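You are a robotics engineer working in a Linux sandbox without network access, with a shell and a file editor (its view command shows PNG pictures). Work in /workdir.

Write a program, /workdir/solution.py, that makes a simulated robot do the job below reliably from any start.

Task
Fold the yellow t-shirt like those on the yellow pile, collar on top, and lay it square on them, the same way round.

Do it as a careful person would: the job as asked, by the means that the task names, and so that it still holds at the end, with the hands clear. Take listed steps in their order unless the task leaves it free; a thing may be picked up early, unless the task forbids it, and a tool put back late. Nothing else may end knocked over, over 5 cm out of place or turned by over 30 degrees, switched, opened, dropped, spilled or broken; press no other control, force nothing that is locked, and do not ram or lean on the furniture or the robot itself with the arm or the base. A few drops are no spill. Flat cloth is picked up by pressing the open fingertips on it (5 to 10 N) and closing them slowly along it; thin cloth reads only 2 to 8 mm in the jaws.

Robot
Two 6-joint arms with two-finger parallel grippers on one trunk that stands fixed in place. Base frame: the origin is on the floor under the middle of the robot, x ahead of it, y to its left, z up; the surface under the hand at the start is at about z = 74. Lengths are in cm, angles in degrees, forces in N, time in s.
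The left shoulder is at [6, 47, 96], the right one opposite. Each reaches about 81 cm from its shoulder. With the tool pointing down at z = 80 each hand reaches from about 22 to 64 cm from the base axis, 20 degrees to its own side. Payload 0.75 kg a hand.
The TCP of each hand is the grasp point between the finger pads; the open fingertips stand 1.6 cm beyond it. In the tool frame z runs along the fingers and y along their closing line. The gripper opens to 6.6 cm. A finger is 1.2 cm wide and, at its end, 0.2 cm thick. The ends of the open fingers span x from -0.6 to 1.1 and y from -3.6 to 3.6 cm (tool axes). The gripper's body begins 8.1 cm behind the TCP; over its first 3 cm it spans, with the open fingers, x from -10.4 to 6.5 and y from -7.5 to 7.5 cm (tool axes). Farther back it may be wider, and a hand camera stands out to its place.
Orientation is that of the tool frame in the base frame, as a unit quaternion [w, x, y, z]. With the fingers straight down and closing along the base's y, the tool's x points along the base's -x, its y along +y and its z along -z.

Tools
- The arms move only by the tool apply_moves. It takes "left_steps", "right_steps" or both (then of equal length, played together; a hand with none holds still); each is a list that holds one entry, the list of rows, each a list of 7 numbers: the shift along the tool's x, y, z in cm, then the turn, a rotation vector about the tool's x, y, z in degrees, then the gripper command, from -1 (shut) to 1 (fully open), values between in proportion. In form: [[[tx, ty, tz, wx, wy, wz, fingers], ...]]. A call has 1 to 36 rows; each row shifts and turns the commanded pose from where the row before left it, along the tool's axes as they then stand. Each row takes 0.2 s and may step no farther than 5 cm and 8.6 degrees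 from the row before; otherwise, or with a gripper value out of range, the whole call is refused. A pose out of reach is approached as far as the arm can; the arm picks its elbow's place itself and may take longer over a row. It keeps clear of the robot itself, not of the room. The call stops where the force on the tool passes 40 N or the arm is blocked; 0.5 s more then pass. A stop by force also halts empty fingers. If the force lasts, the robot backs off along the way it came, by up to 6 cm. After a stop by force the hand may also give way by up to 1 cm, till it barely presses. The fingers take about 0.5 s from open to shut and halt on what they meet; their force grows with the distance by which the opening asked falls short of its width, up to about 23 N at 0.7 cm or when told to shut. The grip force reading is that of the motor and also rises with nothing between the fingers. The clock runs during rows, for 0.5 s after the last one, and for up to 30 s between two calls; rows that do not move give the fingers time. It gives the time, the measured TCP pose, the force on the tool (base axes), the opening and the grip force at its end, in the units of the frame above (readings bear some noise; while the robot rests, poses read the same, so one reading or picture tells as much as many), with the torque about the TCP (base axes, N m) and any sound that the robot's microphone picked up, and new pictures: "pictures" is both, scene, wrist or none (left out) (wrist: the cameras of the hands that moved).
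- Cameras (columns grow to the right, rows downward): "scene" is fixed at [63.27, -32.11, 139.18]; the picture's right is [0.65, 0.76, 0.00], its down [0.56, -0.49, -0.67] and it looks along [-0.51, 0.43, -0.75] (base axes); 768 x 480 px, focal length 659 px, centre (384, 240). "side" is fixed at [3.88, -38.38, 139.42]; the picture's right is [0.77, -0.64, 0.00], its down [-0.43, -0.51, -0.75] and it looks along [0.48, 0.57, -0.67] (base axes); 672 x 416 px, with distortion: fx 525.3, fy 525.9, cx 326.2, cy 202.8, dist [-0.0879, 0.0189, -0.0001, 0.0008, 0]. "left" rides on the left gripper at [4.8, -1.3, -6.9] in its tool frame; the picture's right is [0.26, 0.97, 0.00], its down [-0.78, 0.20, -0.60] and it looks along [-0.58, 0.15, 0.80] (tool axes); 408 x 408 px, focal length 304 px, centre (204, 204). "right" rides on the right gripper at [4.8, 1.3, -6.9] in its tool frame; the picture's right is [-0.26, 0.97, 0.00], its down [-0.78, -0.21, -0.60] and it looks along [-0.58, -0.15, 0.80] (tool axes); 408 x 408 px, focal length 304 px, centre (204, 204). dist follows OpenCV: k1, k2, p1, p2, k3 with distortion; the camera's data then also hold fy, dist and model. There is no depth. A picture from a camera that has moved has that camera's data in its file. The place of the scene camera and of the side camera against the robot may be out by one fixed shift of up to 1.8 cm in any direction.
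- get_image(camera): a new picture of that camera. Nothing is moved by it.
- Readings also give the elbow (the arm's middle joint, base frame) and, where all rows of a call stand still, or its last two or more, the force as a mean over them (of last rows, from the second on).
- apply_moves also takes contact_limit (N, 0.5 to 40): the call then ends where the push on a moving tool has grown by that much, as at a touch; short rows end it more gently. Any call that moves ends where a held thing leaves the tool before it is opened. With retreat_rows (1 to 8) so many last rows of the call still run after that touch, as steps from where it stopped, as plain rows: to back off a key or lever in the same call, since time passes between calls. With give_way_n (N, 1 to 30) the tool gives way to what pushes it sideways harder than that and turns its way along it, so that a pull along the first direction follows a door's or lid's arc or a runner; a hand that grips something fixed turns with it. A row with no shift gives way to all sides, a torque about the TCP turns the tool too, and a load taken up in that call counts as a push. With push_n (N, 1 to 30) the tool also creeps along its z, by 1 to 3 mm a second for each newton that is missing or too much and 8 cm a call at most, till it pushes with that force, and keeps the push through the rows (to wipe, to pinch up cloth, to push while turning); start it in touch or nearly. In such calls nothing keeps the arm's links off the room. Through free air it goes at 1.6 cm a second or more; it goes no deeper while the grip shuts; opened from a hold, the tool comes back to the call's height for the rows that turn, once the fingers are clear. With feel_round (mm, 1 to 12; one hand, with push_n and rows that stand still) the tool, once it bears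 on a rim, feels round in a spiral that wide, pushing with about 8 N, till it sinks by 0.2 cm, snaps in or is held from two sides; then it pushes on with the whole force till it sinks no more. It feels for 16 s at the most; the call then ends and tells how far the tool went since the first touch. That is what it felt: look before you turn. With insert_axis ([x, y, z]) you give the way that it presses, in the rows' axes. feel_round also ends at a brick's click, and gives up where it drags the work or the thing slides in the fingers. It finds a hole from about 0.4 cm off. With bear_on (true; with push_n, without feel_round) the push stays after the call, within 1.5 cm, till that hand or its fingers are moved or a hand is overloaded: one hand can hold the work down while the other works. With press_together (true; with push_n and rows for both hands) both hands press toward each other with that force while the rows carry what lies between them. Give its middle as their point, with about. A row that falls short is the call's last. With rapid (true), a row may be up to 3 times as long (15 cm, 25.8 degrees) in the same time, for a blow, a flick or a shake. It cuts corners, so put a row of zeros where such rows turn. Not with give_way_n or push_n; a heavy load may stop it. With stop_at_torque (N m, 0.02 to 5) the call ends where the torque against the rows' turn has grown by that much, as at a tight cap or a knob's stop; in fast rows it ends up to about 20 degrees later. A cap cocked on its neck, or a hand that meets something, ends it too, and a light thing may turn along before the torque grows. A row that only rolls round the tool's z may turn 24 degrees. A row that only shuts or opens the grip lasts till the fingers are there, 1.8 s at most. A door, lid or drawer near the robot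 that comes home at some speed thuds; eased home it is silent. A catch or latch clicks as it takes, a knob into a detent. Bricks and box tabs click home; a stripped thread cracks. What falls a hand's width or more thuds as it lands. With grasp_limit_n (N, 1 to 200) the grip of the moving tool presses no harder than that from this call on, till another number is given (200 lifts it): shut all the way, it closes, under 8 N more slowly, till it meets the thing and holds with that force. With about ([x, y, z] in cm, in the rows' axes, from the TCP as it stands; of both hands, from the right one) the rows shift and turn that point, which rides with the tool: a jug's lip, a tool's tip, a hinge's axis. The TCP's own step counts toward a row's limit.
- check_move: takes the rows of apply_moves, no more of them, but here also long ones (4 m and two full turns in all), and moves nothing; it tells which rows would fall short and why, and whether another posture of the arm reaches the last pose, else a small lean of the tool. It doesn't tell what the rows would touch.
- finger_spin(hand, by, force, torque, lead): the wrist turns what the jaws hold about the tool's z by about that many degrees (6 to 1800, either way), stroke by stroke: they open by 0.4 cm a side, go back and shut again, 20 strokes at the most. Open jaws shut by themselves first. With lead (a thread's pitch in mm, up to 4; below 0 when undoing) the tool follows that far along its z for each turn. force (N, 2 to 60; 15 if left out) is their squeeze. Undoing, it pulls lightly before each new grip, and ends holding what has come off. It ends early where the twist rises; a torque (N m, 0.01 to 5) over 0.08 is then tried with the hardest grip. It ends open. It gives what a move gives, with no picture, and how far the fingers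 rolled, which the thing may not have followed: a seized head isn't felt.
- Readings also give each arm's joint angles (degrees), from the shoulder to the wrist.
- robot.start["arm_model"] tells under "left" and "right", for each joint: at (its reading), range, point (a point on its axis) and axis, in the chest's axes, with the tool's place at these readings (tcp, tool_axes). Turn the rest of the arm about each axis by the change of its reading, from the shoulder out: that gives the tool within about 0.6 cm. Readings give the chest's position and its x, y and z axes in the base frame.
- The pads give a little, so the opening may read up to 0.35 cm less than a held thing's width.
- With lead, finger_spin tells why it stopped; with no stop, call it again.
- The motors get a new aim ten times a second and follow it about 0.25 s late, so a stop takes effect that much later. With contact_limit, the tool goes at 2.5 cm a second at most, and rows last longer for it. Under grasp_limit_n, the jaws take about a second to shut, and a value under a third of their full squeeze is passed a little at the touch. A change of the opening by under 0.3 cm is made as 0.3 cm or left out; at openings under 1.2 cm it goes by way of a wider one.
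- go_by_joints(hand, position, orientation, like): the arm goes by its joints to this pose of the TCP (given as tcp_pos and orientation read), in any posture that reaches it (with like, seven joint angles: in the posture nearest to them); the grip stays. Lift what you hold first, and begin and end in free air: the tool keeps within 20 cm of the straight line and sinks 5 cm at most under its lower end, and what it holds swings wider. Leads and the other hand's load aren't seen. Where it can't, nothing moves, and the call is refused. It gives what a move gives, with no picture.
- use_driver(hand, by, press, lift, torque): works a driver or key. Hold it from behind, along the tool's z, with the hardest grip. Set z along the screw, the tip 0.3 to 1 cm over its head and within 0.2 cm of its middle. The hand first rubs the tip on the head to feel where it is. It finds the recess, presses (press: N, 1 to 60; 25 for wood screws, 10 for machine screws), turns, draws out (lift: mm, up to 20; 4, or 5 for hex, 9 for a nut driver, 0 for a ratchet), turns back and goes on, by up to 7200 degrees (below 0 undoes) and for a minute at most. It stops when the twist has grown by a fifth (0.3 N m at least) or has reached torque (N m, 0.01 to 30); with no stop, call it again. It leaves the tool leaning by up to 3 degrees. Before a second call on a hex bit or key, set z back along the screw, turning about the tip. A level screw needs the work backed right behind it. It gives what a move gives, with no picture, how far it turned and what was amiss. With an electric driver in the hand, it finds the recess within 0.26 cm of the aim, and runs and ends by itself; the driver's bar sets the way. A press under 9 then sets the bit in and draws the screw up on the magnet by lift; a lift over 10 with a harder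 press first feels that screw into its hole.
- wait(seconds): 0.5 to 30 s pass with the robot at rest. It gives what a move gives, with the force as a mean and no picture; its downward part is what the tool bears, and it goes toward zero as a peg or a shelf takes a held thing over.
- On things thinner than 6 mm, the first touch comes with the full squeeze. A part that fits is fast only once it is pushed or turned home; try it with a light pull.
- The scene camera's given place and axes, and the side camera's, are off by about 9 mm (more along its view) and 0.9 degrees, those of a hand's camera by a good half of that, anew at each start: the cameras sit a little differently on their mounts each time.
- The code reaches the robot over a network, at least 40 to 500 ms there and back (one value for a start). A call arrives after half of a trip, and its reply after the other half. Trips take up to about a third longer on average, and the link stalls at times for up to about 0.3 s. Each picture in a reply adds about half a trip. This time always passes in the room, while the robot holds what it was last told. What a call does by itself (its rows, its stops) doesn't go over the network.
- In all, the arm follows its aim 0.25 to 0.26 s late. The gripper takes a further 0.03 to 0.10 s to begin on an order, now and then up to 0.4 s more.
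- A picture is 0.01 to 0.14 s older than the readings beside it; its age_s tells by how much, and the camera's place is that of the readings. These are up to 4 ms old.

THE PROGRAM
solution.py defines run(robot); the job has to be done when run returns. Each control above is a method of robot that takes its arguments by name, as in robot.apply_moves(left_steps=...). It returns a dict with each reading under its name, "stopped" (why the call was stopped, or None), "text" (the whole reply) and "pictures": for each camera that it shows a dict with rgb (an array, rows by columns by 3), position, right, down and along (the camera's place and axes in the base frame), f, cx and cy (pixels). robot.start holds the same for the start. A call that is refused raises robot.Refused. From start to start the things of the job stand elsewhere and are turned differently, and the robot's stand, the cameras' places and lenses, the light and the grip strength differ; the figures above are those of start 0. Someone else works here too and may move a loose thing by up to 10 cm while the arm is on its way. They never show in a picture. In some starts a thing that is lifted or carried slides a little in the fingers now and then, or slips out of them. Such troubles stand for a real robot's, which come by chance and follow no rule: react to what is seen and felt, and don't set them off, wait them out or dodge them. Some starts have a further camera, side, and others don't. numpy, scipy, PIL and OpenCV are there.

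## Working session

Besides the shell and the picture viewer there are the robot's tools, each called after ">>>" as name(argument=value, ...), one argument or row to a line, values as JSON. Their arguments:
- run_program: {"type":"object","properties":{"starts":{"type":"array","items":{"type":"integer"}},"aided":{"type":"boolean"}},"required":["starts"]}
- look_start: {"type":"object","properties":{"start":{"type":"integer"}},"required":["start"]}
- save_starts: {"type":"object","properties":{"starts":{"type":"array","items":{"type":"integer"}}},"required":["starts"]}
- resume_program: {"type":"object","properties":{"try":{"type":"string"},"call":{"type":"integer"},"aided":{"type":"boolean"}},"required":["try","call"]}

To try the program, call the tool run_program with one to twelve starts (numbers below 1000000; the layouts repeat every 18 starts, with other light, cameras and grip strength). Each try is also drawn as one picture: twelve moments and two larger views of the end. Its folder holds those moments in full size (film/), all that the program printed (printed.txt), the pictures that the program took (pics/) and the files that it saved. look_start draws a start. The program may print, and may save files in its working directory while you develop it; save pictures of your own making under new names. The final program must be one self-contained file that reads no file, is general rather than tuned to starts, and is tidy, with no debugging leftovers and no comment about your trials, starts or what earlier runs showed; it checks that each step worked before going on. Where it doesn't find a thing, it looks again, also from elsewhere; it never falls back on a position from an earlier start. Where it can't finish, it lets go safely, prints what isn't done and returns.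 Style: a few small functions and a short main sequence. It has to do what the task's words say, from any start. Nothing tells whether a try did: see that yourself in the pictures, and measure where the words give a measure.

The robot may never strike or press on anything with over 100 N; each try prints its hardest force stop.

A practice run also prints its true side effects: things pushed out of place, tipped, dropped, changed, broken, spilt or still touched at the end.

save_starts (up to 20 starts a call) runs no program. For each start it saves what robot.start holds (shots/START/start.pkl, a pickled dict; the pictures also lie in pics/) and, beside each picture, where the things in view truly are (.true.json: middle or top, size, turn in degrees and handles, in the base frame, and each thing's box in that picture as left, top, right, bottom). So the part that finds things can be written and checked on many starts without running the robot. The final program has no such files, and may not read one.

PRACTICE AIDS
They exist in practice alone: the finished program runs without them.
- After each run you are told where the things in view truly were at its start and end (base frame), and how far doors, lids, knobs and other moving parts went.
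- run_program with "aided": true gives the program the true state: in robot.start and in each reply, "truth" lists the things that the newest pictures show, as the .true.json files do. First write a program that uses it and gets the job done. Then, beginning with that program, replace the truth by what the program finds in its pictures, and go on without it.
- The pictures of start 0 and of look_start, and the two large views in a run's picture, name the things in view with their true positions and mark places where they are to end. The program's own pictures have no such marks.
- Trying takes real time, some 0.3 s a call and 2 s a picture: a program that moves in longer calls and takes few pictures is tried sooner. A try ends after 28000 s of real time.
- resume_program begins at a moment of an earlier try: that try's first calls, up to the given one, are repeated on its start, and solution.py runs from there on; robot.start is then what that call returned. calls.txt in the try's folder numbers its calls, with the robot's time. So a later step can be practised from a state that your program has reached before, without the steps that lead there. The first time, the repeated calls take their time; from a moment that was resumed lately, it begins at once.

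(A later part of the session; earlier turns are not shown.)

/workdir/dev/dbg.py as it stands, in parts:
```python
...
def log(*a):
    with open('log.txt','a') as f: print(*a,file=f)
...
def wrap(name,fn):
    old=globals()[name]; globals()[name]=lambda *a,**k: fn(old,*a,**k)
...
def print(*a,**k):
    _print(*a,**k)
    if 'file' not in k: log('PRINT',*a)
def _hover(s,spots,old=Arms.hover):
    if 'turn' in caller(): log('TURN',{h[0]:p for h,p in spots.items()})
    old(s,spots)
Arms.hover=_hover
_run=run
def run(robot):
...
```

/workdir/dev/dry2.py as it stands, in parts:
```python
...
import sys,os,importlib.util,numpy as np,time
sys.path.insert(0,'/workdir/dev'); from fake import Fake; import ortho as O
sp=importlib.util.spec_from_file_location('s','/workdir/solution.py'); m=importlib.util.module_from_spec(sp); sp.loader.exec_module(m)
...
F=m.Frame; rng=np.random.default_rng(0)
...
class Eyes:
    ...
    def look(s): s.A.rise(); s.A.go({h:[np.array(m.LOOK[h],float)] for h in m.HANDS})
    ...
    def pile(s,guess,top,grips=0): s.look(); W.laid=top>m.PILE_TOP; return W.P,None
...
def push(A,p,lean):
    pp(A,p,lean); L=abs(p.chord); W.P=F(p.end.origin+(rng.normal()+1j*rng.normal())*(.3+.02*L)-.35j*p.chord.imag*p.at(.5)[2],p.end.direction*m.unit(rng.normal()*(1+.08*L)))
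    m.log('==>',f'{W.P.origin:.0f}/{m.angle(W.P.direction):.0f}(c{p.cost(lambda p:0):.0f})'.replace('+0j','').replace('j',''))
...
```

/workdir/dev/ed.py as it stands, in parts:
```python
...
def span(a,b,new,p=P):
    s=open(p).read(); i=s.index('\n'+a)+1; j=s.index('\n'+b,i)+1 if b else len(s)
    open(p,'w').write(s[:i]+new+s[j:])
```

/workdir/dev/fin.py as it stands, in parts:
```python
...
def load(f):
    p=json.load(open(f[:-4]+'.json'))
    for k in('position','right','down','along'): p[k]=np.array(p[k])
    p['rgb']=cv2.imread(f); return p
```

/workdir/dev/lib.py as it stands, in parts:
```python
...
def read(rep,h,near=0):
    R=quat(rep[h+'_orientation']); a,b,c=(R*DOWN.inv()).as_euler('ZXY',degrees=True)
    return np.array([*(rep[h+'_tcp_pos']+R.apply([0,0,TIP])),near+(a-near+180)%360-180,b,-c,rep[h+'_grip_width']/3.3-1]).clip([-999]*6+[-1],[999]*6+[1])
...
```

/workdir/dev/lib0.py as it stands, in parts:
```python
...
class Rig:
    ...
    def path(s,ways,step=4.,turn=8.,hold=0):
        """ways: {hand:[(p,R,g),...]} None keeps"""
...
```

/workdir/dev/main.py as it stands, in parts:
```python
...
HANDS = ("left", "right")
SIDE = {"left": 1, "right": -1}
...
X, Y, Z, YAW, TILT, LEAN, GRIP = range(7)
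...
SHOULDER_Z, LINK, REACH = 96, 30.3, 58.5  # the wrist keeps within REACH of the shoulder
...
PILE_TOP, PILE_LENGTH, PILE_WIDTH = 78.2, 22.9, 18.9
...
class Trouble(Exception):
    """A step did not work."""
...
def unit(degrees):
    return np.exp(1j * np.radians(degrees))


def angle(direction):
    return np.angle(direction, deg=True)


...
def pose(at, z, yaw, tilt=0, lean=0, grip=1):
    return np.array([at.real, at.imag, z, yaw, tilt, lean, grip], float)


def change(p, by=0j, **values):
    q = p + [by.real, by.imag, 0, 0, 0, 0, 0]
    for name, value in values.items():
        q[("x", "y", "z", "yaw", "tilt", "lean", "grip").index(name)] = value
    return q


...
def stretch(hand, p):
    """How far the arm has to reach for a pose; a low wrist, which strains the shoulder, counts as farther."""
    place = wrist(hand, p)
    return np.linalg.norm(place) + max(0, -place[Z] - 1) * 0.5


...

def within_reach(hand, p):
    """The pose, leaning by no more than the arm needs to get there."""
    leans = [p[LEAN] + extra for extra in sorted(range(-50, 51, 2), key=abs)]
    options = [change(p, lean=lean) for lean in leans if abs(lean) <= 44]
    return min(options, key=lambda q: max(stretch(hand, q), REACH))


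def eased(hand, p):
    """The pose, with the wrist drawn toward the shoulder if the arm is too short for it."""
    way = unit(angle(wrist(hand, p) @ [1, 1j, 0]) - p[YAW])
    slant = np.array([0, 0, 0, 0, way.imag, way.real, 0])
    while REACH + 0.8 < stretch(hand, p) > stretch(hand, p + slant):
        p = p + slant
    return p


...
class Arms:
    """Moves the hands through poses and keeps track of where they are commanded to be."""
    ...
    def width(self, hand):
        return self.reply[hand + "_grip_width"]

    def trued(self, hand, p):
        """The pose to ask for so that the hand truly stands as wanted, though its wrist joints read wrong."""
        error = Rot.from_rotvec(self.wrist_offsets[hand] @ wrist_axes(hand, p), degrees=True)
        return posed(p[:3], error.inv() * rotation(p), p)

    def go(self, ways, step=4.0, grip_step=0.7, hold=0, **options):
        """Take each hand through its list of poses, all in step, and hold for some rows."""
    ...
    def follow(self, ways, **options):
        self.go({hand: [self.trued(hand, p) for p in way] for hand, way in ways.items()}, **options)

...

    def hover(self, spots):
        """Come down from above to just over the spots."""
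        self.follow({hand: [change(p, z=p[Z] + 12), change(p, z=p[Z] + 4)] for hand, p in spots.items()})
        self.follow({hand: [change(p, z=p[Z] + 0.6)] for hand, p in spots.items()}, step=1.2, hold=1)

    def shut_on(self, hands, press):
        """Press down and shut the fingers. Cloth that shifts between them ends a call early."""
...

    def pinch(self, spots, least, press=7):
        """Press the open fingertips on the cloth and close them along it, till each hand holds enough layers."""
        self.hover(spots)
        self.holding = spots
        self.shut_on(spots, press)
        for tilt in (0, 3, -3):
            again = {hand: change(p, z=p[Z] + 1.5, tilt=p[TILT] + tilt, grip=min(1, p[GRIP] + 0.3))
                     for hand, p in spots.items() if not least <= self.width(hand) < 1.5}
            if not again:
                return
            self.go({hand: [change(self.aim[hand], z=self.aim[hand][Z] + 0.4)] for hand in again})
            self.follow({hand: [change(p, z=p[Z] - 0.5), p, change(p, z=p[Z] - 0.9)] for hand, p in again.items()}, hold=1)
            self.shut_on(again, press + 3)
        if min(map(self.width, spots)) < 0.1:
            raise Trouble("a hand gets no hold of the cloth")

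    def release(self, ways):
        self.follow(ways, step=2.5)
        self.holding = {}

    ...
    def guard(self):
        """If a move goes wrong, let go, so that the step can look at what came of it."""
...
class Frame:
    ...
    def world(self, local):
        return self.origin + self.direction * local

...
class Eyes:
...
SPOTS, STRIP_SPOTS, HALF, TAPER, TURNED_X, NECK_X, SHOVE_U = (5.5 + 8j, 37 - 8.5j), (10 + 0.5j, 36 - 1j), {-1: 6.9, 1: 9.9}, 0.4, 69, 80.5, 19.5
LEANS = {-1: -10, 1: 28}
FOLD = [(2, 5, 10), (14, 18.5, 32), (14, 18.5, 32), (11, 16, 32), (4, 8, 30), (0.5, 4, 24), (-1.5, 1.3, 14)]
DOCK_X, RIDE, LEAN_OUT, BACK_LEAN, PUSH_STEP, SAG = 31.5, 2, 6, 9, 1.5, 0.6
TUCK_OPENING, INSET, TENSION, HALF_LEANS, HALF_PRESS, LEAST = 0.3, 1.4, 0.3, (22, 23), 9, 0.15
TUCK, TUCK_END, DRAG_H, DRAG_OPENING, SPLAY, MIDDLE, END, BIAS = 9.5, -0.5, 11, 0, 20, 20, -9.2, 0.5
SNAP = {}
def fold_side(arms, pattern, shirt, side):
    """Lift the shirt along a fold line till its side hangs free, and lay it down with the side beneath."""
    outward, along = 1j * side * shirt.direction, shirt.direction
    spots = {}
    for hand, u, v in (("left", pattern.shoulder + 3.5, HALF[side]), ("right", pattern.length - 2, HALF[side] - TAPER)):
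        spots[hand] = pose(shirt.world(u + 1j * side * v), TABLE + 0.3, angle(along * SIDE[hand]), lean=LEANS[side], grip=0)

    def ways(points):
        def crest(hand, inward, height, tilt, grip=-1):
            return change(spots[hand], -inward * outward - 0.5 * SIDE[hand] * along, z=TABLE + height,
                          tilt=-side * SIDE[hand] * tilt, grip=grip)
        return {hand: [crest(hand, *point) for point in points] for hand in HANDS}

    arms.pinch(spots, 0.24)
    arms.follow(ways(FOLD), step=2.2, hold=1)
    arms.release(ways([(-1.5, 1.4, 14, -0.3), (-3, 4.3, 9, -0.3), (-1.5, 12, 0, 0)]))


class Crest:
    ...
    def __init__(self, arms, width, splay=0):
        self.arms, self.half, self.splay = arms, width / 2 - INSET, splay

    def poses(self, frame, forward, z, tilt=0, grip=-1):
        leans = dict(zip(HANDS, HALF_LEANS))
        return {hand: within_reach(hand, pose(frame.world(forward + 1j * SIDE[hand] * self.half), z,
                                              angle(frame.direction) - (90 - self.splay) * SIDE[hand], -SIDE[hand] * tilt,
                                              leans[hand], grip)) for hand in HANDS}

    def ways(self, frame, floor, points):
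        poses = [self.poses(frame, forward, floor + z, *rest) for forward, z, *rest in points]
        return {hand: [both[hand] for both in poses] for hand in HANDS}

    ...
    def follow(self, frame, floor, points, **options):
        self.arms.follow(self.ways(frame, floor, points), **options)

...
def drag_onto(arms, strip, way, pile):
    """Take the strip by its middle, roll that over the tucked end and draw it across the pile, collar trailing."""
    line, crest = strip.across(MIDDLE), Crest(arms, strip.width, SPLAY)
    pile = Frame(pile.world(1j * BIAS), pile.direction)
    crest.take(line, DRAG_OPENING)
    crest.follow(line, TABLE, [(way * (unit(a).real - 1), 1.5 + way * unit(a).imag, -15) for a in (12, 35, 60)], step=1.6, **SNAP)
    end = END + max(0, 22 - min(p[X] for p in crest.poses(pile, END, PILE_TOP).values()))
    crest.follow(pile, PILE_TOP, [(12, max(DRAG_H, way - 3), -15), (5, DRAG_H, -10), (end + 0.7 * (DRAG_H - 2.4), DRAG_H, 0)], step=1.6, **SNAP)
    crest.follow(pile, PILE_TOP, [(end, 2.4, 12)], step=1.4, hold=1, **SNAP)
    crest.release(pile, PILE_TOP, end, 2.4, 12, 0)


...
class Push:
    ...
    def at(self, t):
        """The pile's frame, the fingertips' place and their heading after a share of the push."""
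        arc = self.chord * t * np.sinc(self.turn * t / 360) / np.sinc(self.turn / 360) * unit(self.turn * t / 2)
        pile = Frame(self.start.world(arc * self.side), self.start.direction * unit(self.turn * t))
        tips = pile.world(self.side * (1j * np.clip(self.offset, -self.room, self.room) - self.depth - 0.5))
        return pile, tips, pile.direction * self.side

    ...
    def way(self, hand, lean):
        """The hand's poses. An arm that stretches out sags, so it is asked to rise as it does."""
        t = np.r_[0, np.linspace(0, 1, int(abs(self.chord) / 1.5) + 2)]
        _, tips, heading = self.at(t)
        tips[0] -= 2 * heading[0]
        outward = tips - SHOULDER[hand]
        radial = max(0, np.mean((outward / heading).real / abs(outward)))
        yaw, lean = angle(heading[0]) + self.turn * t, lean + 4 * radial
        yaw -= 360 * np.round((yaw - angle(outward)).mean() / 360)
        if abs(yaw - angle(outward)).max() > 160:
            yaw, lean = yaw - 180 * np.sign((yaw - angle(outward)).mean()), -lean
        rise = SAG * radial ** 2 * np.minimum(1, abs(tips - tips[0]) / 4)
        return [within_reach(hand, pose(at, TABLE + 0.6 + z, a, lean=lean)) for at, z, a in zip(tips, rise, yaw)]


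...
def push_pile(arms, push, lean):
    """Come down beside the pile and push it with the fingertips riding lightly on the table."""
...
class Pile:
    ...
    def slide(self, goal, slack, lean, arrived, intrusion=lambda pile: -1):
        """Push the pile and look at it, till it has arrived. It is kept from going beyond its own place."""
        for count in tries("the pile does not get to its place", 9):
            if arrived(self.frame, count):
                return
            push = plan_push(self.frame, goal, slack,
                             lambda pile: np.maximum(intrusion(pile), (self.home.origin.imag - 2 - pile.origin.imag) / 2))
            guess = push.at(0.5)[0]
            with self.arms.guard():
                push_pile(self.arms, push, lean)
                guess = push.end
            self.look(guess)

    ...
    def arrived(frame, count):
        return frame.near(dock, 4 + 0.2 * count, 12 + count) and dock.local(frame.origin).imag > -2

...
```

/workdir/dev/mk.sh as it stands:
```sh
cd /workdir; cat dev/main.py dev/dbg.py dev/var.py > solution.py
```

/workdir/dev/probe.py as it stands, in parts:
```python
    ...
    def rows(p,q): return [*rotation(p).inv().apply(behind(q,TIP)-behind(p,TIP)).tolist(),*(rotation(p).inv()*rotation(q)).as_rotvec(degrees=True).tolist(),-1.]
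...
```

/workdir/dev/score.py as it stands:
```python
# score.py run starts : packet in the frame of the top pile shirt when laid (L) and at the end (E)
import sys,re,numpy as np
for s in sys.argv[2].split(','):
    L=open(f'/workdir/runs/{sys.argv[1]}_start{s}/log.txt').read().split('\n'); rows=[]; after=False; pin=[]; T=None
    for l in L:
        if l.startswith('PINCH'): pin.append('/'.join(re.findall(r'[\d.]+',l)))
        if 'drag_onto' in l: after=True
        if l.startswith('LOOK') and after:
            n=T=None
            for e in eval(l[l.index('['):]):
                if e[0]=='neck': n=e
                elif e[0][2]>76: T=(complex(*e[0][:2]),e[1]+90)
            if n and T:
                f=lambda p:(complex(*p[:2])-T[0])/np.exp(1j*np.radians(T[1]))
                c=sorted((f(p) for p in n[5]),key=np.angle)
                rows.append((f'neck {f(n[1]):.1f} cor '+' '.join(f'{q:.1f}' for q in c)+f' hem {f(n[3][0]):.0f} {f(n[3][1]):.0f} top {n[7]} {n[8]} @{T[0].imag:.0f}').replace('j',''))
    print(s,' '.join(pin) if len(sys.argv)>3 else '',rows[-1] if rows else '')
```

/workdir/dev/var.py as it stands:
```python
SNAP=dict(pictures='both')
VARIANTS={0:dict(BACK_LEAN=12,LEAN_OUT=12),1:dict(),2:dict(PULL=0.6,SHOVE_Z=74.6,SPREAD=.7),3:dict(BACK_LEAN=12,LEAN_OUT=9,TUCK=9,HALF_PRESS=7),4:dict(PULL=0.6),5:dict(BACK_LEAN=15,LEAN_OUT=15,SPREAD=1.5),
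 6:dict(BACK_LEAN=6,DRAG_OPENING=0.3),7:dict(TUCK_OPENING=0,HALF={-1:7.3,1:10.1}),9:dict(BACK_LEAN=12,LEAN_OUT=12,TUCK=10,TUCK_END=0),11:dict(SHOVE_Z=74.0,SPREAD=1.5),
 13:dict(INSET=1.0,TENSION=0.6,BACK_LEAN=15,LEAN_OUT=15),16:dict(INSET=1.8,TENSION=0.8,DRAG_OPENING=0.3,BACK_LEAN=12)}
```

```bash
cd /workdir; python3 - <<'E'
import re,sys,numpy as np
print([t for t in __import__('json').load(open('shots/1/pics/'+[f for f in __import__('os').listdir('shots/1/pics') if 'scene.true' in f][0])) if 'neck' in str(t)] if 0 else '')
for s in (0,1,2,3,4,6,7,9,11,13):
    L=open(f'runs/021_start{s}/log.txt').read().split('\n'); out=[]; after=False
    for l in L:
        after|='drag_onto' in l
        if l.startswith('LOOK'):
            k=[k for k in('crossw','fold_sides','tuck_hem','lay_on') if k in l[:70]]
            if not k or (k[0]=='lay_on' and not after) or (k[0]=='crossw' and s): continue
            for e in eval(l[l.index('['):]):
                if e[0]=='neck':
                    n=complex(*e[1][:2]); d=-1j if k[0][0] in 'cf' else -1
                    out.append(k[0][:4]+' '+' '.join('%.0f,%.0f^%.1f'%(((complex(*p[:2])-n)/d).real,((complex(*p[:2])-n)/d).imag,p[2]-74) for p in e[3][2 if s else 0:]))
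    print(s,' | '.join(out))
E
```

```text
0 cros 43,-15^0.2 42,18^0.2 7,25^0.2 10,-25^0.2 | fold 42,4^0.2 42,18^0.2 7,25^0.2 8,7^0.1 | fold 42,1^0.2 42,8^0.2 9,-4^1.5 8,-3^1.5 | tuck 25,-4^0.2 27,6^0.5 8,-5^1.4 8,-4^1.2 | lay_ 4,-4^5.0 1,6^5.2 7,-4^6.7 7,-5^6.8
1 fold 9,25^0.1 9,5^0.1 | fold 8,23^0.2 9,4^0.1 | fold 9,-2^0.9 10,-6^1.5 | tuck 9,-2^0.9 10,-5^1.4 | lay_ 6,0^5.0 9,-6^8.0
2 fold 7,25^0.3 9,8^0.1 | fold 10,-3^0.9 10,-6^2.4 | tuck 10,-3^0.9 10,-5^1.9 | lay_ 7,-7^6.8 8,-8^8.0
3 fold 8,25^0.3 8,7^0.1 | fold 9,-3^1.5 10,-6^2.2 | tuck 9,-3^0.9 11,-6^2.1 | tuck 8,-4^1.0 10,-7^2.2 | lay_ 6,-6^5.2 9,-8^6.7
4 fold 9,25^0.2 9,7^0.1 | fold 9,-3^0.8 9,-6^1.5 | tuck 9,-4^0.9 8,-6^1.4 | lay_ 5,-3^5.0 7,-9^7.9 | lay_ 5,-3^5.0 7,-9^7.9
6 fold 10,24^0.1 9,5^0.1 | fold 9,-2^0.8 10,-4^2.2 | tuck 9,-1^0.8 10,-4^1.8 | lay_ 4,1^4.8 9,-7^7.5
7 fold 8,25^0.1 10,7^0.1 | fold 8,-1^0.5 11,2^1.7 | tuck 8,-0^0.5 11,2^1.4 | lay_ 6,1^6.6 7,2^5.1
9 fold 7,25^0.2 9,6^0.1 | fold 7,-3^0.6 10,-2^1.3 | tuck 7,-4^0.5 10,-3^1.1 | lay_ 7,-2^7.5 9,-3^7.3
11 fold 8,25^0.2 9,8^0.1 | fold 7,22^0.3 9,6^0.1 | fold 8,-3^1.4 10,-5^1.7 | tuck 8,-4^1.2 10,-6^1.5 | lay_ 7,-6^6.6 9,-9^7.1
13 fold 8,25^0.3 8,7^0.1 | fold 9,-3^1.0 9,-5^1.9 | tuck 9,-3^1.0 9,-5^1.4 | tuck 9,-3^1.0 9,-5^1.5 | lay_ 6,-4^6.5 9,-8^6.8
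```

```bash
cd /workdir; grep -v '^LOOK\|^PROF\|^BREADTH\|^LIMIT' runs/021_start11/log.txt | awk '$1>=29 && $1<=50 || 0' | grep ' r \[' | sed 's/  */ /g; s/fold_side//; s/pinch\///' | cut -c1-190; echo; grep ERR runs/021_start*/log.txt | grep -v 'push_pile' | sed 's/  */ /g; s/runs.021_start//; s/.log.txt//; s/\[.*\] F/F/' | cut -c1-170 | head -40
```

```text
 29 /hover t=81 r [ 52.5 -25.3 74.9 90.9 0.4 26.5 0. ] off [-0.7 -0.2 -0.9 0.1 1.3 -0.3] F [-3.5 -2.1 3.3] w 3.3 
 30 /shut_on t=82 r [ 52.5 -25.3 74.9 90.9 0.4 26.5 0. ] off [-0.6 -0.2 -0.9 -0. 1.3 -0.1] F [-8.2 -3.4 9.5] w 3.2 
 31 /shut_on t=86 r [ 51.9 -25.5 74. 90.8 1.7 26.4 -1. ] off [ 0.4 -0. -0. -0.2 -0.6 0.2] F [-6.5 -3.5 12.8] w 0.0 
 32 s/fold_side/pinch t=87 r [ 52.4 -25.5 74.4 90.6 1.1 26.6 -1. ] off [-0. 0. -0.4 0. 0. 0. ] F [-1.9 -0.9 7.5] w 0.0 
 33 s/fold_side/pinch t=89 r [ 52.5 -25.3 74.9 90.9 0.4 26.5 0.3] off [-0.6 0. -0.9 0.2 1.1 -0.4] F [-3. -1. 0.6] w 4.28 
 34 /shut_on t=90 r [ 52.5 -25.3 74.9 90.9 0.4 26.5 0.3] off [-0.3 0.2 -0.9 -0.1 0.5 -0.1] F [-9.5 -5.3 13.6] w 4.15 
 35 /shut_on t=94 r [ 52.2 -25.1 74. 90.8 0.9 26.4 -1. ] off [ 0.4 0.1 0. -0.9 -0.5 0.2] F [-1.7 -0.5 0.6] w 1.27 ERR stopped in row 7 (right hand): the held thing left the tool; the command
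 36 /shut_on t=96 r [ 52.6 -25.1 74. 89.9 0.4 26.7 -1. ] off [ 0.4 0.1 -0. -0.5 -0.1 0.2] F [-7.2 -5.2 11.1] w 0.0 
 37 s/fold_side/pinch t=97 r [ 53. -24.9 74.3 89.4 0.2 26.9 -1. ] off [ 0. -0. -0.4 -0.2 0. -0.2] F [-5.2 -3. 10.4] w 0.0 
 38 s/fold_side/pinch t=99 r [ 52.5 -25.3 74.9 90.7 3.4 26.4 0.3] off [-0.4 0.3 -0.7 0.7 0.1 -0.4] F [-3.9 -0.2 2.2] w 4.3 
 39 /shut_on t=101 r [ 52.5 -25.3 74.9 90.7 3.4 26.4 0.3] off [-0.2 0.4 -0.9 0.3 -0. -0.2] F [-10.1 -4.3 13.6] w 4.15 
 40 /shut_on t=105 r [ 52.3 -24.9 74. 91. 3.4 26.2 -1. ] off [ 0.6 0.1 -0.1 -0.6 -0.8 0.2] F [-3.9 -2.7 10.4] w 0.0 
 41 s/fold_side/pinch t=106 r [ 52.8 -24.8 74.4 90.5 2.6 26.4 -1. ] off [ 0. 0. -0.4 0. 0. 0. ] F [-1.1 -2. 9.8] w 0.0 
 42 s/fold_side/pinch t=108 r [ 52.5 -25.3 74.9 91. -2.6 26.6 0.3] off [-0.6 0.5 -0.8 0.5 1. -0. ] F [0.2 0.4 3. ] w 4.33 
 43 /shut_on t=110 r [ 52.5 -25.3 74.9 91. -2.6 26.6 0.3] off [-0.6 0.5 -0.9 0.2 1.1 -0.2] F [-7.1 -3.2 11.7] w 4.25 
 44 /shut_on t=112 r [ 51.9 -24.8 74. 91.2 -1.4 26.5 -1. ] off [-0. 0. 0. 0.2 -0. 0.2] F [-2. -0.8 0.5] w 3.65 ERR stopped in row 3 (right hand): the held thing left the tool; the commanded 
 45 /shut_on t=113 r [ 51.9 -24.8 74.1 91.3 -1.5 26.6 -1. ] off [ 0.1 0. -0. -0.7 0.2 0.3] F [-0.8 -0.3 -0.2] w 2.77 ERR stopped in row 3 (right hand): the held thing left the tool; the comm
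 46 /shut_on t=115 r [ 52. -24.7 74. 90.6 -1.2 26.9 -1. ] off [ 0.2 0.1 -0. -0.5 0.2 0.4] F [-1.5 -0.8 4.5] w 1.65 ERR stopped in row 3 (right hand): the force on the tool passed its limit a
 47 /shut_on t=118 r [ 52.2 -24.6 74. 90.1 -1. 27.3 -1. ] off [ 0.2 0.1 -0. -0.1 -0.5 0. ] F [-11. -6.7 14.3] w 0.0 
 48 s/guard/let_go t=120 r [ 52.5 -25.3 75.8 90.8 0.4 26.5 -1. ] off [-0.6 0.4 -1.4 0.2 0.8 -0.2] F [-2.8 -0.2 -0.9] w 0.0 ERR stopped in row 1 (right hand): the held thing left the tool; th
 49 s/guard/let_go t=121 r [ 52. -24.9 74.4 91. 1.3 26.3 0. ] off [-0. -0. -0. 0.2 0.1 -0.2] F [-1.8 0. -0.2] w 3.3 
 50 guard/let_go/rise t=123 r [ 52. -24.9 88. 91. 1.3 26.3 0. ] off [-0.3 -0. -1.1 0.1 1.1 -0.2] F [ 0.2 -0.1 -2.2] w 3.3 

1: 33 fold_sides/fold_side/pinch t=89 r F [-3.7 -0.5 1.6] w 4.24 ERR stopped in row 2 (right hand): the force on the tool passed its limit at 40 N (the readings are from 
11: 35 fold_side/pinch/shut_on t=94 r F [-1.7 -0.5 0.6] w 1.27 ERR stopped in row 7 (right hand): the held thing left the tool; the commanded pose is now the measured one
11: 44 fold_side/pinch/shut_on t=112 r F [-2. -0.8 0.5] w 3.65 ERR stopped in row 3 (right hand): the held thing left the tool; the commanded pose is now the measured one
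11: 45 fold_side/pinch/shut_on t=113 r F [-0.8 -0.3 -0.2] w 2.77 ERR stopped in row 3 (right hand): the held thing left the tool; the commanded pose is now the measured o
11: 46 fold_side/pinch/shut_on t=115 r F [-1.5 -0.8 4.5] w 1.65 ERR stopped in row 3 (right hand): the force on the tool passed its limit at 40 N (the readings are from a
11: 48 fold_sides/guard/let_go t=120 l F [0.4 0.2 0.1] w 0.3 ERR stopped in row 1 (right hand): the held thing left the tool; the commanded pose is now the measured one
11: 48 fold_sides/guard/let_go t=120 r F [-2.8 -0.2 -0.9] w 0.0 ERR stopped in row 1 (right hand): the held thing left the tool; the commanded pose is now the measured on
13: 57 tuck/take/pinch t=158 l F [-4.5 3.5 4.6] w 3.51 ERR stopped in row 2 (left hand): the force on the tool passed its limit at 40 N (the readings are from after the s
13:103 take/pinch/shut_on t=277 l F [-2. 1. 9.6] w 0.22 ERR right hand out of reach, approached as far as the arm can: row 7 (row 7: joint 2 at its end (1 is at the shoul
13:103 take/pinch/shut_on t=277 r F [ 2.8 0.6 12.1] w 0.18 ERR right hand out of reach, approached as far as the arm can: row 7 (row 7: joint 2 at its end (1 is at the sh
16: 27 fold_side/pinch/shut_on t=74 r F [-2.3 -0.5 0.5] w 3.7 ERR stopped in row 3 (right hand): the held thing left the tool; the commanded pose is now the measured one
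16: 28 fold_side/pinch/shut_on t=75 r F [-1.1 -0.8 6.7] w 2.7 ERR stopped in row 3 (right hand): the held thing left the tool; the commanded pose is now the measured one
16: 37 fold_side/pinch/shut_on t=99 r F [-0.4 -1.6 -0.5] w 1.9 ERR stopped in row 6 (right hand): the held thing left the tool; the commanded pose is now the measured one
16: 39 fold_sides/fold_side t=107 l F [-0.3 -0.1 -3.6] w 0.3 ERR stopped in row 3 (right hand): the held thing left the tool; the commanded pose is now the measured one
16: 39 fold_sides/fold_side t=107 r F [ 0.2 0.3 -2. ] w 0.07 ERR stopped in row 3 (right hand): the held thing left the tool; the commanded pose is now the measured one
16: 72 make_room/shove/slide t=189 l F [-0.4 1. 5.1] w 6.55 ERR stopped in row 3 (left hand): the force on the tool passed its limit at 44 N (the readings are from after 
16: 72 make_room/shove/slide t=189 r F [6.8 4.2 3.5] w 6.55 ERR stopped in row 3 (left hand): the force on the tool passed its limit at 44 N (the readings are from after 
16: 89 take/pinch/shut_on t=228 l F [ 0.8 -0.3 3.3] w 0.7 ERR stopped in row 8 (right hand): the held thing left the tool; the commanded pose is now the measured one
16: 89 take/pinch/shut_on t=228 r F [0.7 0.5 3.7] w 0.65 ERR stopped in row 8 (right hand): the held thing left the tool; the commanded pose is now the measured one
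2: 77 take/pinch/shut_on t=206 l F [-2.7 1.7 4.7] w 0.51 ERR stopped in row 6 (right hand): the held thing left the tool; the commanded pose is now the measured oneright 
2: 77 take/pinch/shut_on t=206 r F [-2.9 -2.7 1.4] w 0.72 ERR stopped in row 6 (right hand): the held thing left the tool; the commanded pose is now the measured oneright
6: 89 take/pinch/shut_on t=240 l F [-7.1 4.5 9.6] w 4.19 ERR right hand out of reach, approached as far as the arm can: row 5 (row 5: joint 2 at its end (1 is at the shou
6: 89 take/pinch/shut_on t=240 r F [-7.3 -4.7 3.4] w 4.3 ERR right hand out of reach, approached as far as the arm can: row 5 (row 5: joint 2 at its end (1 is at the shou
6: 91 take/pinch/shut_on t=243 l F [-2.9 1.8 8.9] w 2.91 ERR right hand out of reach, approached as far as the arm can: row 4 (row 4: joint 2 at its end (1 is at the shou
6: 91 take/pinch/shut_on t=243 r F [-7.3 -3.8 6. ] w 3.02 ERR right hand out of reach, approached as far as the arm can: row 4 (row 4: joint 2 at its end (1 is at the sho
6: 92 take/pinch/shut_on t=245 l F [ 6.2 -3.9 3.1] w 1.09 ERR stopped in row 4 (right hand): the held thing left the tool; the commanded pose is now the measured oneright
6: 92 take/pinch/shut_on t=245 r F [-2.2 -1. 3.6] w 0.69 ERR stopped in row 4 (right hand): the held thing left the tool; the commanded pose is now the measured oneright 
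6: 93 take/pinch/shut_on t=246 l F [ 5.7 -4.4 1.3] w 0.78 ERR stopped in row 1 (right hand): the held thing left the tool; the commanded pose is now the measured one
6: 93 take/pinch/shut_on t=246 r F [-4.4 -2.7 0.9] w 0.36 ERR stopped in row 1 (right hand): the held thing left the tool; the commanded pose is now the measured one
6: 94 take/pinch/shut_on t=252 l F [-6.4 4.2 9.4] w 0.41 ERR left hand out of reach, approached as far as the arm can: row 2 (row 2: joint 2 at its end (1 is at the shoul
6: 94 take/pinch/shut_on t=252 r F [-2.8 -2.8 1.8] w 0.34 ERR left hand out of reach, approached as far as the arm can: row 2 (row 2: joint 2 at its end (1 is at the shou
6: 95 take/pinch/shut_on t=254 l F [-0.1 1.5 8.2] w 0.22 ERR right hand out of reach, approached as far as the arm can: row 1 (row 1: joint 2 at its end (1 is at the shou
6: 95 take/pinch/shut_on t=254 r F [-2.3 -2.3 1.4] w 0.34 ERR right hand out of reach, approached as far as the arm can: row 1 (row 1: joint 2 at its end (1 is at the sho
6: 96 take/pinch/shut_on t=255 l F [ 8.1 -5.7 9.7] w 0.22 ERR right hand out of reach, approached as far as the arm can: row 1 (row 1: joint 2 at its end (1 is at the sho
6: 96 take/pinch/shut_on t=255 r F [5.9 2.7 8.2] w 0.34 ERR right hand out of reach, approached as far as the arm can: row 1 (row 1: joint 2 at its end (1 is at the shoul
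7: 76 take/pinch/shut_on t=208 l F [0.7 0.1 4.7] w 0.76 ERR stopped in row 6 (right hand): the held thing left the tool; the commanded pose is now the measured one
7: 76 take/pinch/shut_on t=208 r F [-1.6 -0.2 3.9] w 1.15 ERR stopped in row 6 (right hand): the held thing left the tool; the commanded pose is now the measured one
7: 77 take/pinch/shut_on t=214 l F [-2.3 2.5 11.5] w 0.35 ERR right hand out of reach, approached as far as the arm can: row 3 (row 3: joint 2 at its end (1 is at the sho
7: 77 take/pinch/shut_on t=214 r F [-2.9 -2.3 4. ] w 0.55 ERR right hand out of reach, approached as far as the arm can: row 3 (row 3: joint 2 at its end (1 is at the sho
7: 78 take/pinch/shut_on t=216 l F [ 6.6 -3.8 9.8] w 0.25 ERR right hand out of reach, approached as far as the arm can: row 2 (row 2: joint 2 at its end (1 is at the sho
```

```bash
cd /workdir; for s in 0 1 2 3 4 6 7 9 11 13 16; do echo -n "$s: "; grep -E '^STRIP|^PILE|take/pinch/hover|drag_onto' runs/021_start$s/log.txt | awk '/drag_onto/{exit} {print}' > /tmp/t; grep STRIP /tmp/t | tail -3 | cut -c7- | tr '\n' '|'; grep PILE /tmp/t | tail -1 | cut -c10- | tr '\n' '|'; grep hover /tmp/t | tail -2 | sed 's/.*t=[0-9]* //; s/off.*//; s/  */ /g' | tr '\n' ' '; echo; done | sed 's/j / /g'
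```

```text
0: 78.8-0.3 -2.8 L 40.9 w 16.8|77.5+0.4 -0.9 L 32.5 w 17.3|77.7+0.5 -1.0 L 31.3 w 17.3| 31.5+0.2 1.7|l [ 57.9 8. 75.6 -73.3 3.8 20.7 0. ]  r [57.6 -6.4 75.6 69.2 -0.7 26.2 0. ]  
1: 78.5+0.3 0.4 L 41.3 w 17.0|77.5+0.8 1.8 L 33.1 w 17.0|77.8+0.9 2.4 L 31.8 w 17.0| 31.1-1.4 5.2|l [ 57.5 7.2 75.6 -67.8 -1.3 22.7 0. ]  r [58.1 -7. 75.6 74.6 -2.2 27.6 0. ]  
2: 78.7+0.7 3.2 L 40.5 w 15.5|77.9+0.5 2.3 L 32.2 w 15.2|77.7+0.3 2.0 L 31.7 w 15.0| 30.9-2.3 2.4|l [ 57.6 5.7 75.6 -65.2 -2. 27.9 0. ]  r [58. -6.5 75.6 71.8 -2.1 24.4 0. ]  
3: 79.2+1.5 4.9 L 36.5 w 15.8|77.2-0.3 -0.0 L 33.0 w 15.8|77.2-0.4 -0.0 L 30.5 w 15.7| 31.8-0.8 3.3|l [ 57.2 6.1 75.6 -66.3 -1.9 27.2 0. ]  r [57.2 -6.8 75.6 66.4 4.2 24.3 0. ]  
4: 78.8+1.1 2.4 L 41.2 w 16.3|76.8-0.6 -2.3 L 32.6 w 16.5|76.8-0.0 -0.7 L 31.3 w 16.3| 30.4+0.8 -0.0|l [ 56.8 6.9 75.6 -67.2 -4.9 20.3 0. ]  r [56.7 -6.5 75.6 67.6 1. 22.3 0. ]  
6: 79.2+0.1 0.5 L 41.5 w 16.3|77.2-0.4 0.0 L 31.8 w 16.2|77.3-0.4 0.0 L 31.0 w 16.3| 31.2+0.1 3.3|l [ 57.3 6.4 75.6 -70.1 1. 23.7 0.3]  r [57.3 -7.1 75.6 70.6 0.6 19.5 0.3]  
7: 79.0+0.7 1.2 L 40.3 w 18.0|77.8+1.7 3.0 L 30.9 w 17.4|77.8+1.7 3.1 L 30.8 w 17.3| 32.2-1.7 6.1|l [ 57.5 7.9 75.6 -65.5 -0.7 21.6 0. ]  r [58.2 -6.6 75.6 74.1 -5.3 25.6 0. ]  
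9: 79.1-0.3 -2.8 L 41.2 w 16.6|77.8+0.3 -1.9 L 30.5 w 16.5|77.8+0.4 -1.5 L 30.1 w 16.3| 32.6+0.6 3.1|l [ 58. 7.6 75.6 -75.8 3.7 20. 0. ]  r [57.6 -5.8 75.6 68.3 -1.5 26.5 0. ]  
11: 79.0+0.5 1.4 L 41.0 w 16.5|78.3-0.7 -3.4 L 33.4 w 15.6|78.2-0.8 -3.5 L 30.3 w 15.6| 32.8-0.0 -8.0|l [ 58.7 6.8 75.6 -73.3 -1.2 30.6 0. ]  r [57.9 -5.9 75.6 65.5 -0.8 26.1 0. ]  
13: 79.0+1.4 3.1 L 40.7 w 16.5|76.5+1.2 3.4 L 31.4 w 16.3|76.5+1.3 3.4 L 30.4 w 16.3| 31.2-1.6 3.8|l [ 56.1 7.3 75.6 -68.7 0.4 23. 0. ]  r [56.9 -7. 75.6 73.3 1.7 22.2 0. ]  
16: 77.6+0.5 3.3 L 41.2 w 14.6|76.4+1.3 5.3 L 33.6 w 14.7|76.1+1.1 5.0 L 30.1 w 14.6| 31.4-3.6 10.5|l [ 55.7 4.9 75.6 -60.1 -4.1 24.6 0.3]  r [56.6 -6.1 75.6 77.5 -3.4 23.2 0.3]  
```

```bash
cd /workdir; python3 - <<'E'
s=open('dev/score.py').read()
s=s.replace("rows.append((f'neck","first=first or f'laid {f(n[1]):.1f}'.replace('j',''); rows.append((f'neck").replace("pin=[]; T=None","pin=[]; T=None; first=''").replace("else '',rows[-1]","else '',first,rows[-1]")
open('dev/score.py','w').write(s)
E
python3 dev/score.py 021 0,1,2,3,4,6,7,9,11,13,16 | cut -c1-36; cat dev/pushes.py | head -30
```

```text
0  laid 9.9-1.6 neck 9.9-1.9 cor -10
1  laid 10.0+1.1 neck 10.1+0.4 cor -
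2  laid 11.8-1.0 neck 11.9-1.8 cor -
3  laid 9.6-2.2 neck 9.5-2.8 cor -10
4  laid 10.3+0.0 neck 10.3-0.5 cor -
6  laid 9.6-1.1 neck 9.6-1.1 cor -10
7  laid 10.3+0.5 neck 10.6+0.3 cor -
9  laid 9.6+0.7 neck 9.7-0.0 cor -9.
11  laid 10.4-0.1 neck 10.3-0.8 cor 
13  laid 10.0-0.3 neck 10.0-0.6 cor 
16  laid 9.1-2.9 neck 9.2-3.4 cor -9
import sys,re,numpy as np
for s in sys.argv[2].split(','):
    L=open(f'/workdir/runs/{sys.argv[1]}_start{s}/log.txt').read().split('\n'); o=[]
    for i,l in enumerate(L):
        if l.startswith('PUSH'):
            w=l.split(); tr=''; pl=''
            for k in L[i+1:]:
                if k.startswith('PUSH'): break
                if k.startswith('LOOK') and not tr: tr=' '.join(f'{float(a):.1f},{float(b):.1f},{float(c)+90:.0f}'+('T' if float(z)>76 else 'B') for a,b,z,c in re.findall(r'\(\[([\d.-]+), ([\d.-]+), ([\d.]+)\], ([\d.-]+)\)',k))
                if k.startswith('PILE') and not pl: pl=' '.join(k.split()[-2:])
            o.append(f'  {w[1]} {w[2]} {w[3]} >{w[5]} {w[6]} ch {w[8]} | {tr} | seen {pl}'.replace('j',''))
    print(s); print('\n'.join(o))
```

```bash
cd /workdir; python3 - <<'E'
import sys; sys.path.insert(0,'/workdir/dev'); from ed import *
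span('def within_reach','def eased','''def within_reach(hand, p, reach=REACH):
    """The pose, leaning by no more than the arm needs to get there."""
    for slant in (2, -2):
        while reach < stretch(hand, p) > stretch(hand, q := change(p, lean=np.clip(p[LEAN] + slant, -44, 44))):
            p = q
    return p


''')
span('    def pinch','    def release','''    def pinch(self, spots, least, press=7, creep=0):
        """Press the open fingertips on the cloth and close them along it, till each hand holds enough layers.

        A hand that gets too little tries again, nearer to the other by creep. Gives the spots that are held.
        """
        spots = {hand: within_reach(hand, p, REACH - 2 + stretch(hand, p) - stretch(hand, self.trued(hand, p)))
                 for hand, p in spots.items()}
        inward = unit(angle((spots["right"] - spots["left"])[:2] @ [1, 1j]))
        self.hover(spots)
        self.holding = spots
        self.shut_on(spots, press)
        for tilt in (0, 2.5, -2.5):
            if not (weak := [hand for hand in HANDS if not least <= self.width(hand) < 1.5]):
                break
            self.go({hand: [change(self.aim[hand], z=self.aim[hand][Z] + z, grip=grip) for z, grip in ((1.2, -1), (1.8, -0.2))]
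                     for hand in weak})
            spots.update({hand: change(spots[hand], creep * SIDE[hand] * inward) for hand in weak})
            self.hover({hand: change(spots[hand], tilt=spots[hand][TILT] + tilt, grip=spots[hand][GRIP] + 0.3)
                        for hand in weak}, 4)
            self.shut_on(weak, press + 2)
        if min(map(self.width, HANDS)) < 0.1:
            raise Trouble("a hand gets no hold of the cloth")
        return spots

''')
rep('''    def hover(self, spots):
        """Come down from above to just over the spots."""
        self.follow({hand: [change(p, z=p[Z] + 12),''','''    def hover(self, spots, height=12):
        """Come down from above to just over the spots."""
        self.follow({hand: [change(p, z=p[Z] + height),''')
rep('''def _hover(s,spots,old=Arms.hover):''','''def _hover(s,spots,*a,old=Arms.hover):''','/workdir/dev/dbg.py')
rep('''    old(s,spots)
''','''    old(s,spots,*a)
''','/workdir/dev/dbg.py')
span('LEANS = {','DOCK_X','''LEANS, PINCH_LEANS = {-1: -10, 1: 28}, {-1: -10, 1: 14}
RISE = [(1.8, 6, 9), (5.5, 12.2, 19), (9.5, 16.3, 27)]
FOLD = [(14, 18.5, 32), (14, 18.5, 32), (11, 16, 32), (4, 8, 30), (0.5, 4, 24), (-1.5, 1.3, 14)]
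''')
rep('pattern.length - 2, HALF','pattern.length - 2.8, HALF')
rep('lean=LEANS[side], grip=0)','lean=PINCH_LEANS[side], grip=0)')
rep('tilt=-side * SIDE[hand] * tilt, grip=grip)','tilt=-side * SIDE[hand] * tilt, lean=LEANS[side], grip=grip)')
rep('''    arms.pinch(spots, 0.24)
    arms.follow(ways(FOLD)''','''    spots = arms.pinch(spots, 0.24, creep=0.7)
    arms.follow(ways(RISE + FOLD)''')
rep('self.arms, self.half, self.splay = arms, width / 2 - INSET, splay','''self.arms, self.half, self.splay = arms, max(6.4, width / 2 - INSET), splay
        self.lean = 22.5 + 5 * max(0, 7.4 - self.half)  # keeps the hands' cameras apart''')
rep('''        leans = dict(zip(HANDS, HALF_LEANS))
''','')
rep('leans[hand], grip))','self.lean, grip))')
rep('TENSION, HALF_LEANS, HALF_PRESS, LEAST = 0.3, 1.4, 0.3, (22, 23), 9','TENSION, HALF_PRESS, LEAST = 0.3, 1.4, 0.3, 9')
rep('1.5 + way * unit(a).imag, -15)','min(1.5 + way * unit(a).imag, DRAG_H + 4.2), -15)')
rep('(12, max(DRAG_H, way - 3), -15)','(12, DRAG_H, -15)')
rep('= 9.5, -0.5, 11, 0, 20, 20, -9.2, 0.5','= 9.5, -0.5, 11, 0, 20, 20.5, -9.5, 1.0')
rep('= 31.5, 2, 6, 9, 1.5, 0.6','= 31.8, 2, 12, 13, 1.5, 0.6')
rep('''        yaw, lean = angle(heading[0]) + self.turn * t, lean + 4 * radial
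''','''        yaw, lean = angle(heading[0]) + self.turn * t, lean + 4 * radial
        if tips[0].imag < -48 and heading[0].imag > 0.4:
            lean = 4  # there is little room beyond the pile
''')
rep('''        """Push the pile and look at it, till it has arrived. It is kept from going beyond its own place."""
''','''        """Push the pile and look at it, till it has arrived. It is kept from going beyond its own place."""
        blocked = False
''')
rep('''            guess = push.at(0.5)[0]
            with self.arms.guard():
                push_pile(self.arms, push, lean)
                guess = push.end
            self.look(guess)''','''            slant, blocked = 0 if blocked else lean, True
            with self.arms.guard():
                push_pile(self.arms, push, slant)
                blocked = False
            self.look(push.at(0.5 if blocked else 1)[0])''')
rep('            lean = 4  #','            lean = min(lean, 4)  #')
rep('_run=run','''SQUARE=0
def square(pile):
    arms=pile.arms; F=pile.frame
    def P(h,u,half,z): return pose(F.world(u+1j*(0.5+SIDE[h]*half)),z,angle(F.direction)-90*SIDE[h],0,12,1)
    with arms.guard():
        arms.hover({h:P(h,5,15,78.2) for h in HANDS})
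        arms.follow({h:[P(h,5,SQUARE,78.6)] for h in HANDS},step=1,hold=2,**SNAP)
        arms.follow({h:[P(h,5,14,78.8)] for h in HANDS},step=2)
    pile.look(grips=(-1,))
def _back(old,pile):
    if SQUARE and pile.top>PILE_TOP: square(pile)
    old(pile)
wrap('put_pile_back',_back)
_run=run''','/workdir/dev/dbg.py')
open('dev/var.py','w').write('''SNAP=dict(pictures='both')
CH=[(2,5,10)]
VARIANTS={8:dict(SQUARE=8.8),4:dict(SQUARE=8.0),16:dict(SQUARE=8.8),10:dict(DRAG_H=7),12:dict(DRAG_H=7),2:dict(DRAG_H=7,SQUARE=8.8),11:dict(DRAG_H=7),
 14:dict(DRAG_H=4.5),15:dict(DRAG_H=4.5),6:dict(DRAG_H=4.5),17:dict(DRAG_H=7,RISE=CH,SQUARE=8.0),5:dict(DRAG_H=4.5,RISE=CH)}
''')
E
sh dev/mk.sh; python3 dev/dry2.py 8 4 16 10 12 2 11 14 15 6 17 5 | grep -v '^LIMIT \(lay\|drag\).*\]$'
```

```text
== 8 39.8 -42.4 -30  39-45/-24(c3)  36-24/30(c9)  30-8/-2(c4)  31-0/-3(c4)  36-17/30(c5)  42-35/-1(c5)  40-42/-24(c4)  6s
== 4 57.6 -51.8 -27  57-54/-19(c3)  51-37/42(c28)  40-24/46(c3)  33-7/6(c5)  32+1/3(c3)  38-13/32(c4)  46-34/20(c4)  47-48/-13(c4)  58-52/-28(c4)  7s
== 16 39 -47.8 -13  38-26/26(c4)  31-10/12(c4)  32-0/3(c6)  34-16/24(c3)  40-38/2(c4)  39-48/-15(c3)  5s
== 10 37.8 -45.2 -19  37-26/23(c5)  31-5/5(c4)  32-0/-2(c3)
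LIMIT lay_on_pile/drag_onto right [ 63.2  12.6  34.9  -0.7  20.1 -35.7  21.2] [64.7 18.1 36.5 32.  24.9 -8.1 21.6]  34-15/28(c4)  39-38/0(c4)  37-46/-11(c3)  5s
== 12 41.6 -41.2 8  37-27/30(c3)  32-7/6(c4)  32/0(c3)  35-17/20(c3)  40-36/13(c3)  41-42/8(c4)  5s
== 2 34.1 -44 15  29-14/-1(c5)  31/-3(c7)
LIMIT lay_on_pile right [ 55.4  -5.7  39.  -14.3  40.4 -40.3  21.5] [ 64.8   8.2  50.9  12.6 108.  -12.5  24. ]  31-19/-5(c4)  33-39/18(c3)  34-44/14(c3)  4s
== 11 58.3 -47.7 1  48-29/45(c8)  42-24/63(c3)  32-10/6(c8)  32/2(c3)  36-14/21(c3)  44-30/29(c3)  51-50/7(c3)  58-49/9(c5)  6s
== 14 37.1 -38.7 2  34-22/9(c4)  33-0/-1(c4)
LIMIT lay_on_pile/drag_onto left [ 58.6  13.2  34.    6.7  19.3 -43.4  21.4] [ 62.7  16.8  34.1  38.1  22.4 -14.7  23.6]  35-19/9(c3)  37-38/0(c3)  3s
== 15 51.7 -41.6 -23  32-36/-14(c19)  32-17/8(c4)  33-1/1(c3)  37-15/29(c4)  40-39/-3(c5)
LIMIT slide/push_pile/hover right [ 38.6 -20.   20.3 -28.7  19.9 -40.3  21.1] [ 55.4  -0.2  50.9  -3.4 108.   74.9  25.6]
LIMIT slide/push_pile/hover right [ 41.   -0.2  20.1 -54.2  13.2  74.9  20.9] [ 42.1   9.3  20.3 -28.7  19.9 102.5  21.1]
LIMIT put_pile_back/slide/push_pile right [ 42.1   9.3  20.1 -54.2  13.2 102.5  20.9] [ 42.1   9.3  20.1 -54.2  13.2 102.5  20.9]
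LIMIT put_pile_back/slide/push_pile right [ 25.8   9.3  20.1 -54.2  13.1  70.8  20.9] [ 42.1  23.7  34.9 -21.2  27.3 102.5  37.4]  52-43/-24(c7)  4s
== 6 50.4 -37.5 14  41-25/48(c4)  33-9/7(c5)  32-1/-2(c3)
LIMIT lay_on_pile/drag_onto right [ 61.1  14.8  35.    3.2  22.6 -38.1  20.5] [65.6 18.1 35.7 37.1 23.7 -6.7 22.8]  33-14/32(c4)  44-28/39(c3)  51-38/20(c4)  5s
== 17 36.3 -45 -28  36-28/22(c7)  31-8/1(c3)  33-0/-1(c3)  34-16/18(c3)  38-38/-5(c4)  36-45/-17(c3)  5s
== 5 38.7 -43.3 -27  37-47/-18(c3)  37-28/19(c4)  32-10/6(c4)  31-1/-1(c3)
LIMIT lay_on_pile/drag_onto right [ 62.7  15.2  35.7  -5.5  23.1 -34.3  19.5] [67.5 18.4 35.9 27.5 24.4 -3.8 22.2]  35-16/24(c4)  40-35/-1(c3)  39-43/-19(c3)  5s|
```

```bash
cd /workdir; sed -i 's/for z, grip in ((1.2, -1), (1.8, -0.2))/for z, grip in ((0.5, -1), (1.6, -0.2))/' dev/main.py; sh dev/mk.sh; cp dev/main.py dev/main_022.py; python3 dev/dry2.py 8 | tail -1
```

```text
== 8 39.8 -42.4 -30  39-45/-24(c3)  36-24/30(c9)  30-8/-2(c4)  31-0/-3(c4)  36-17/30(c5)  42-35/-1(c5)  40-42/-24(c4)  7s|
```

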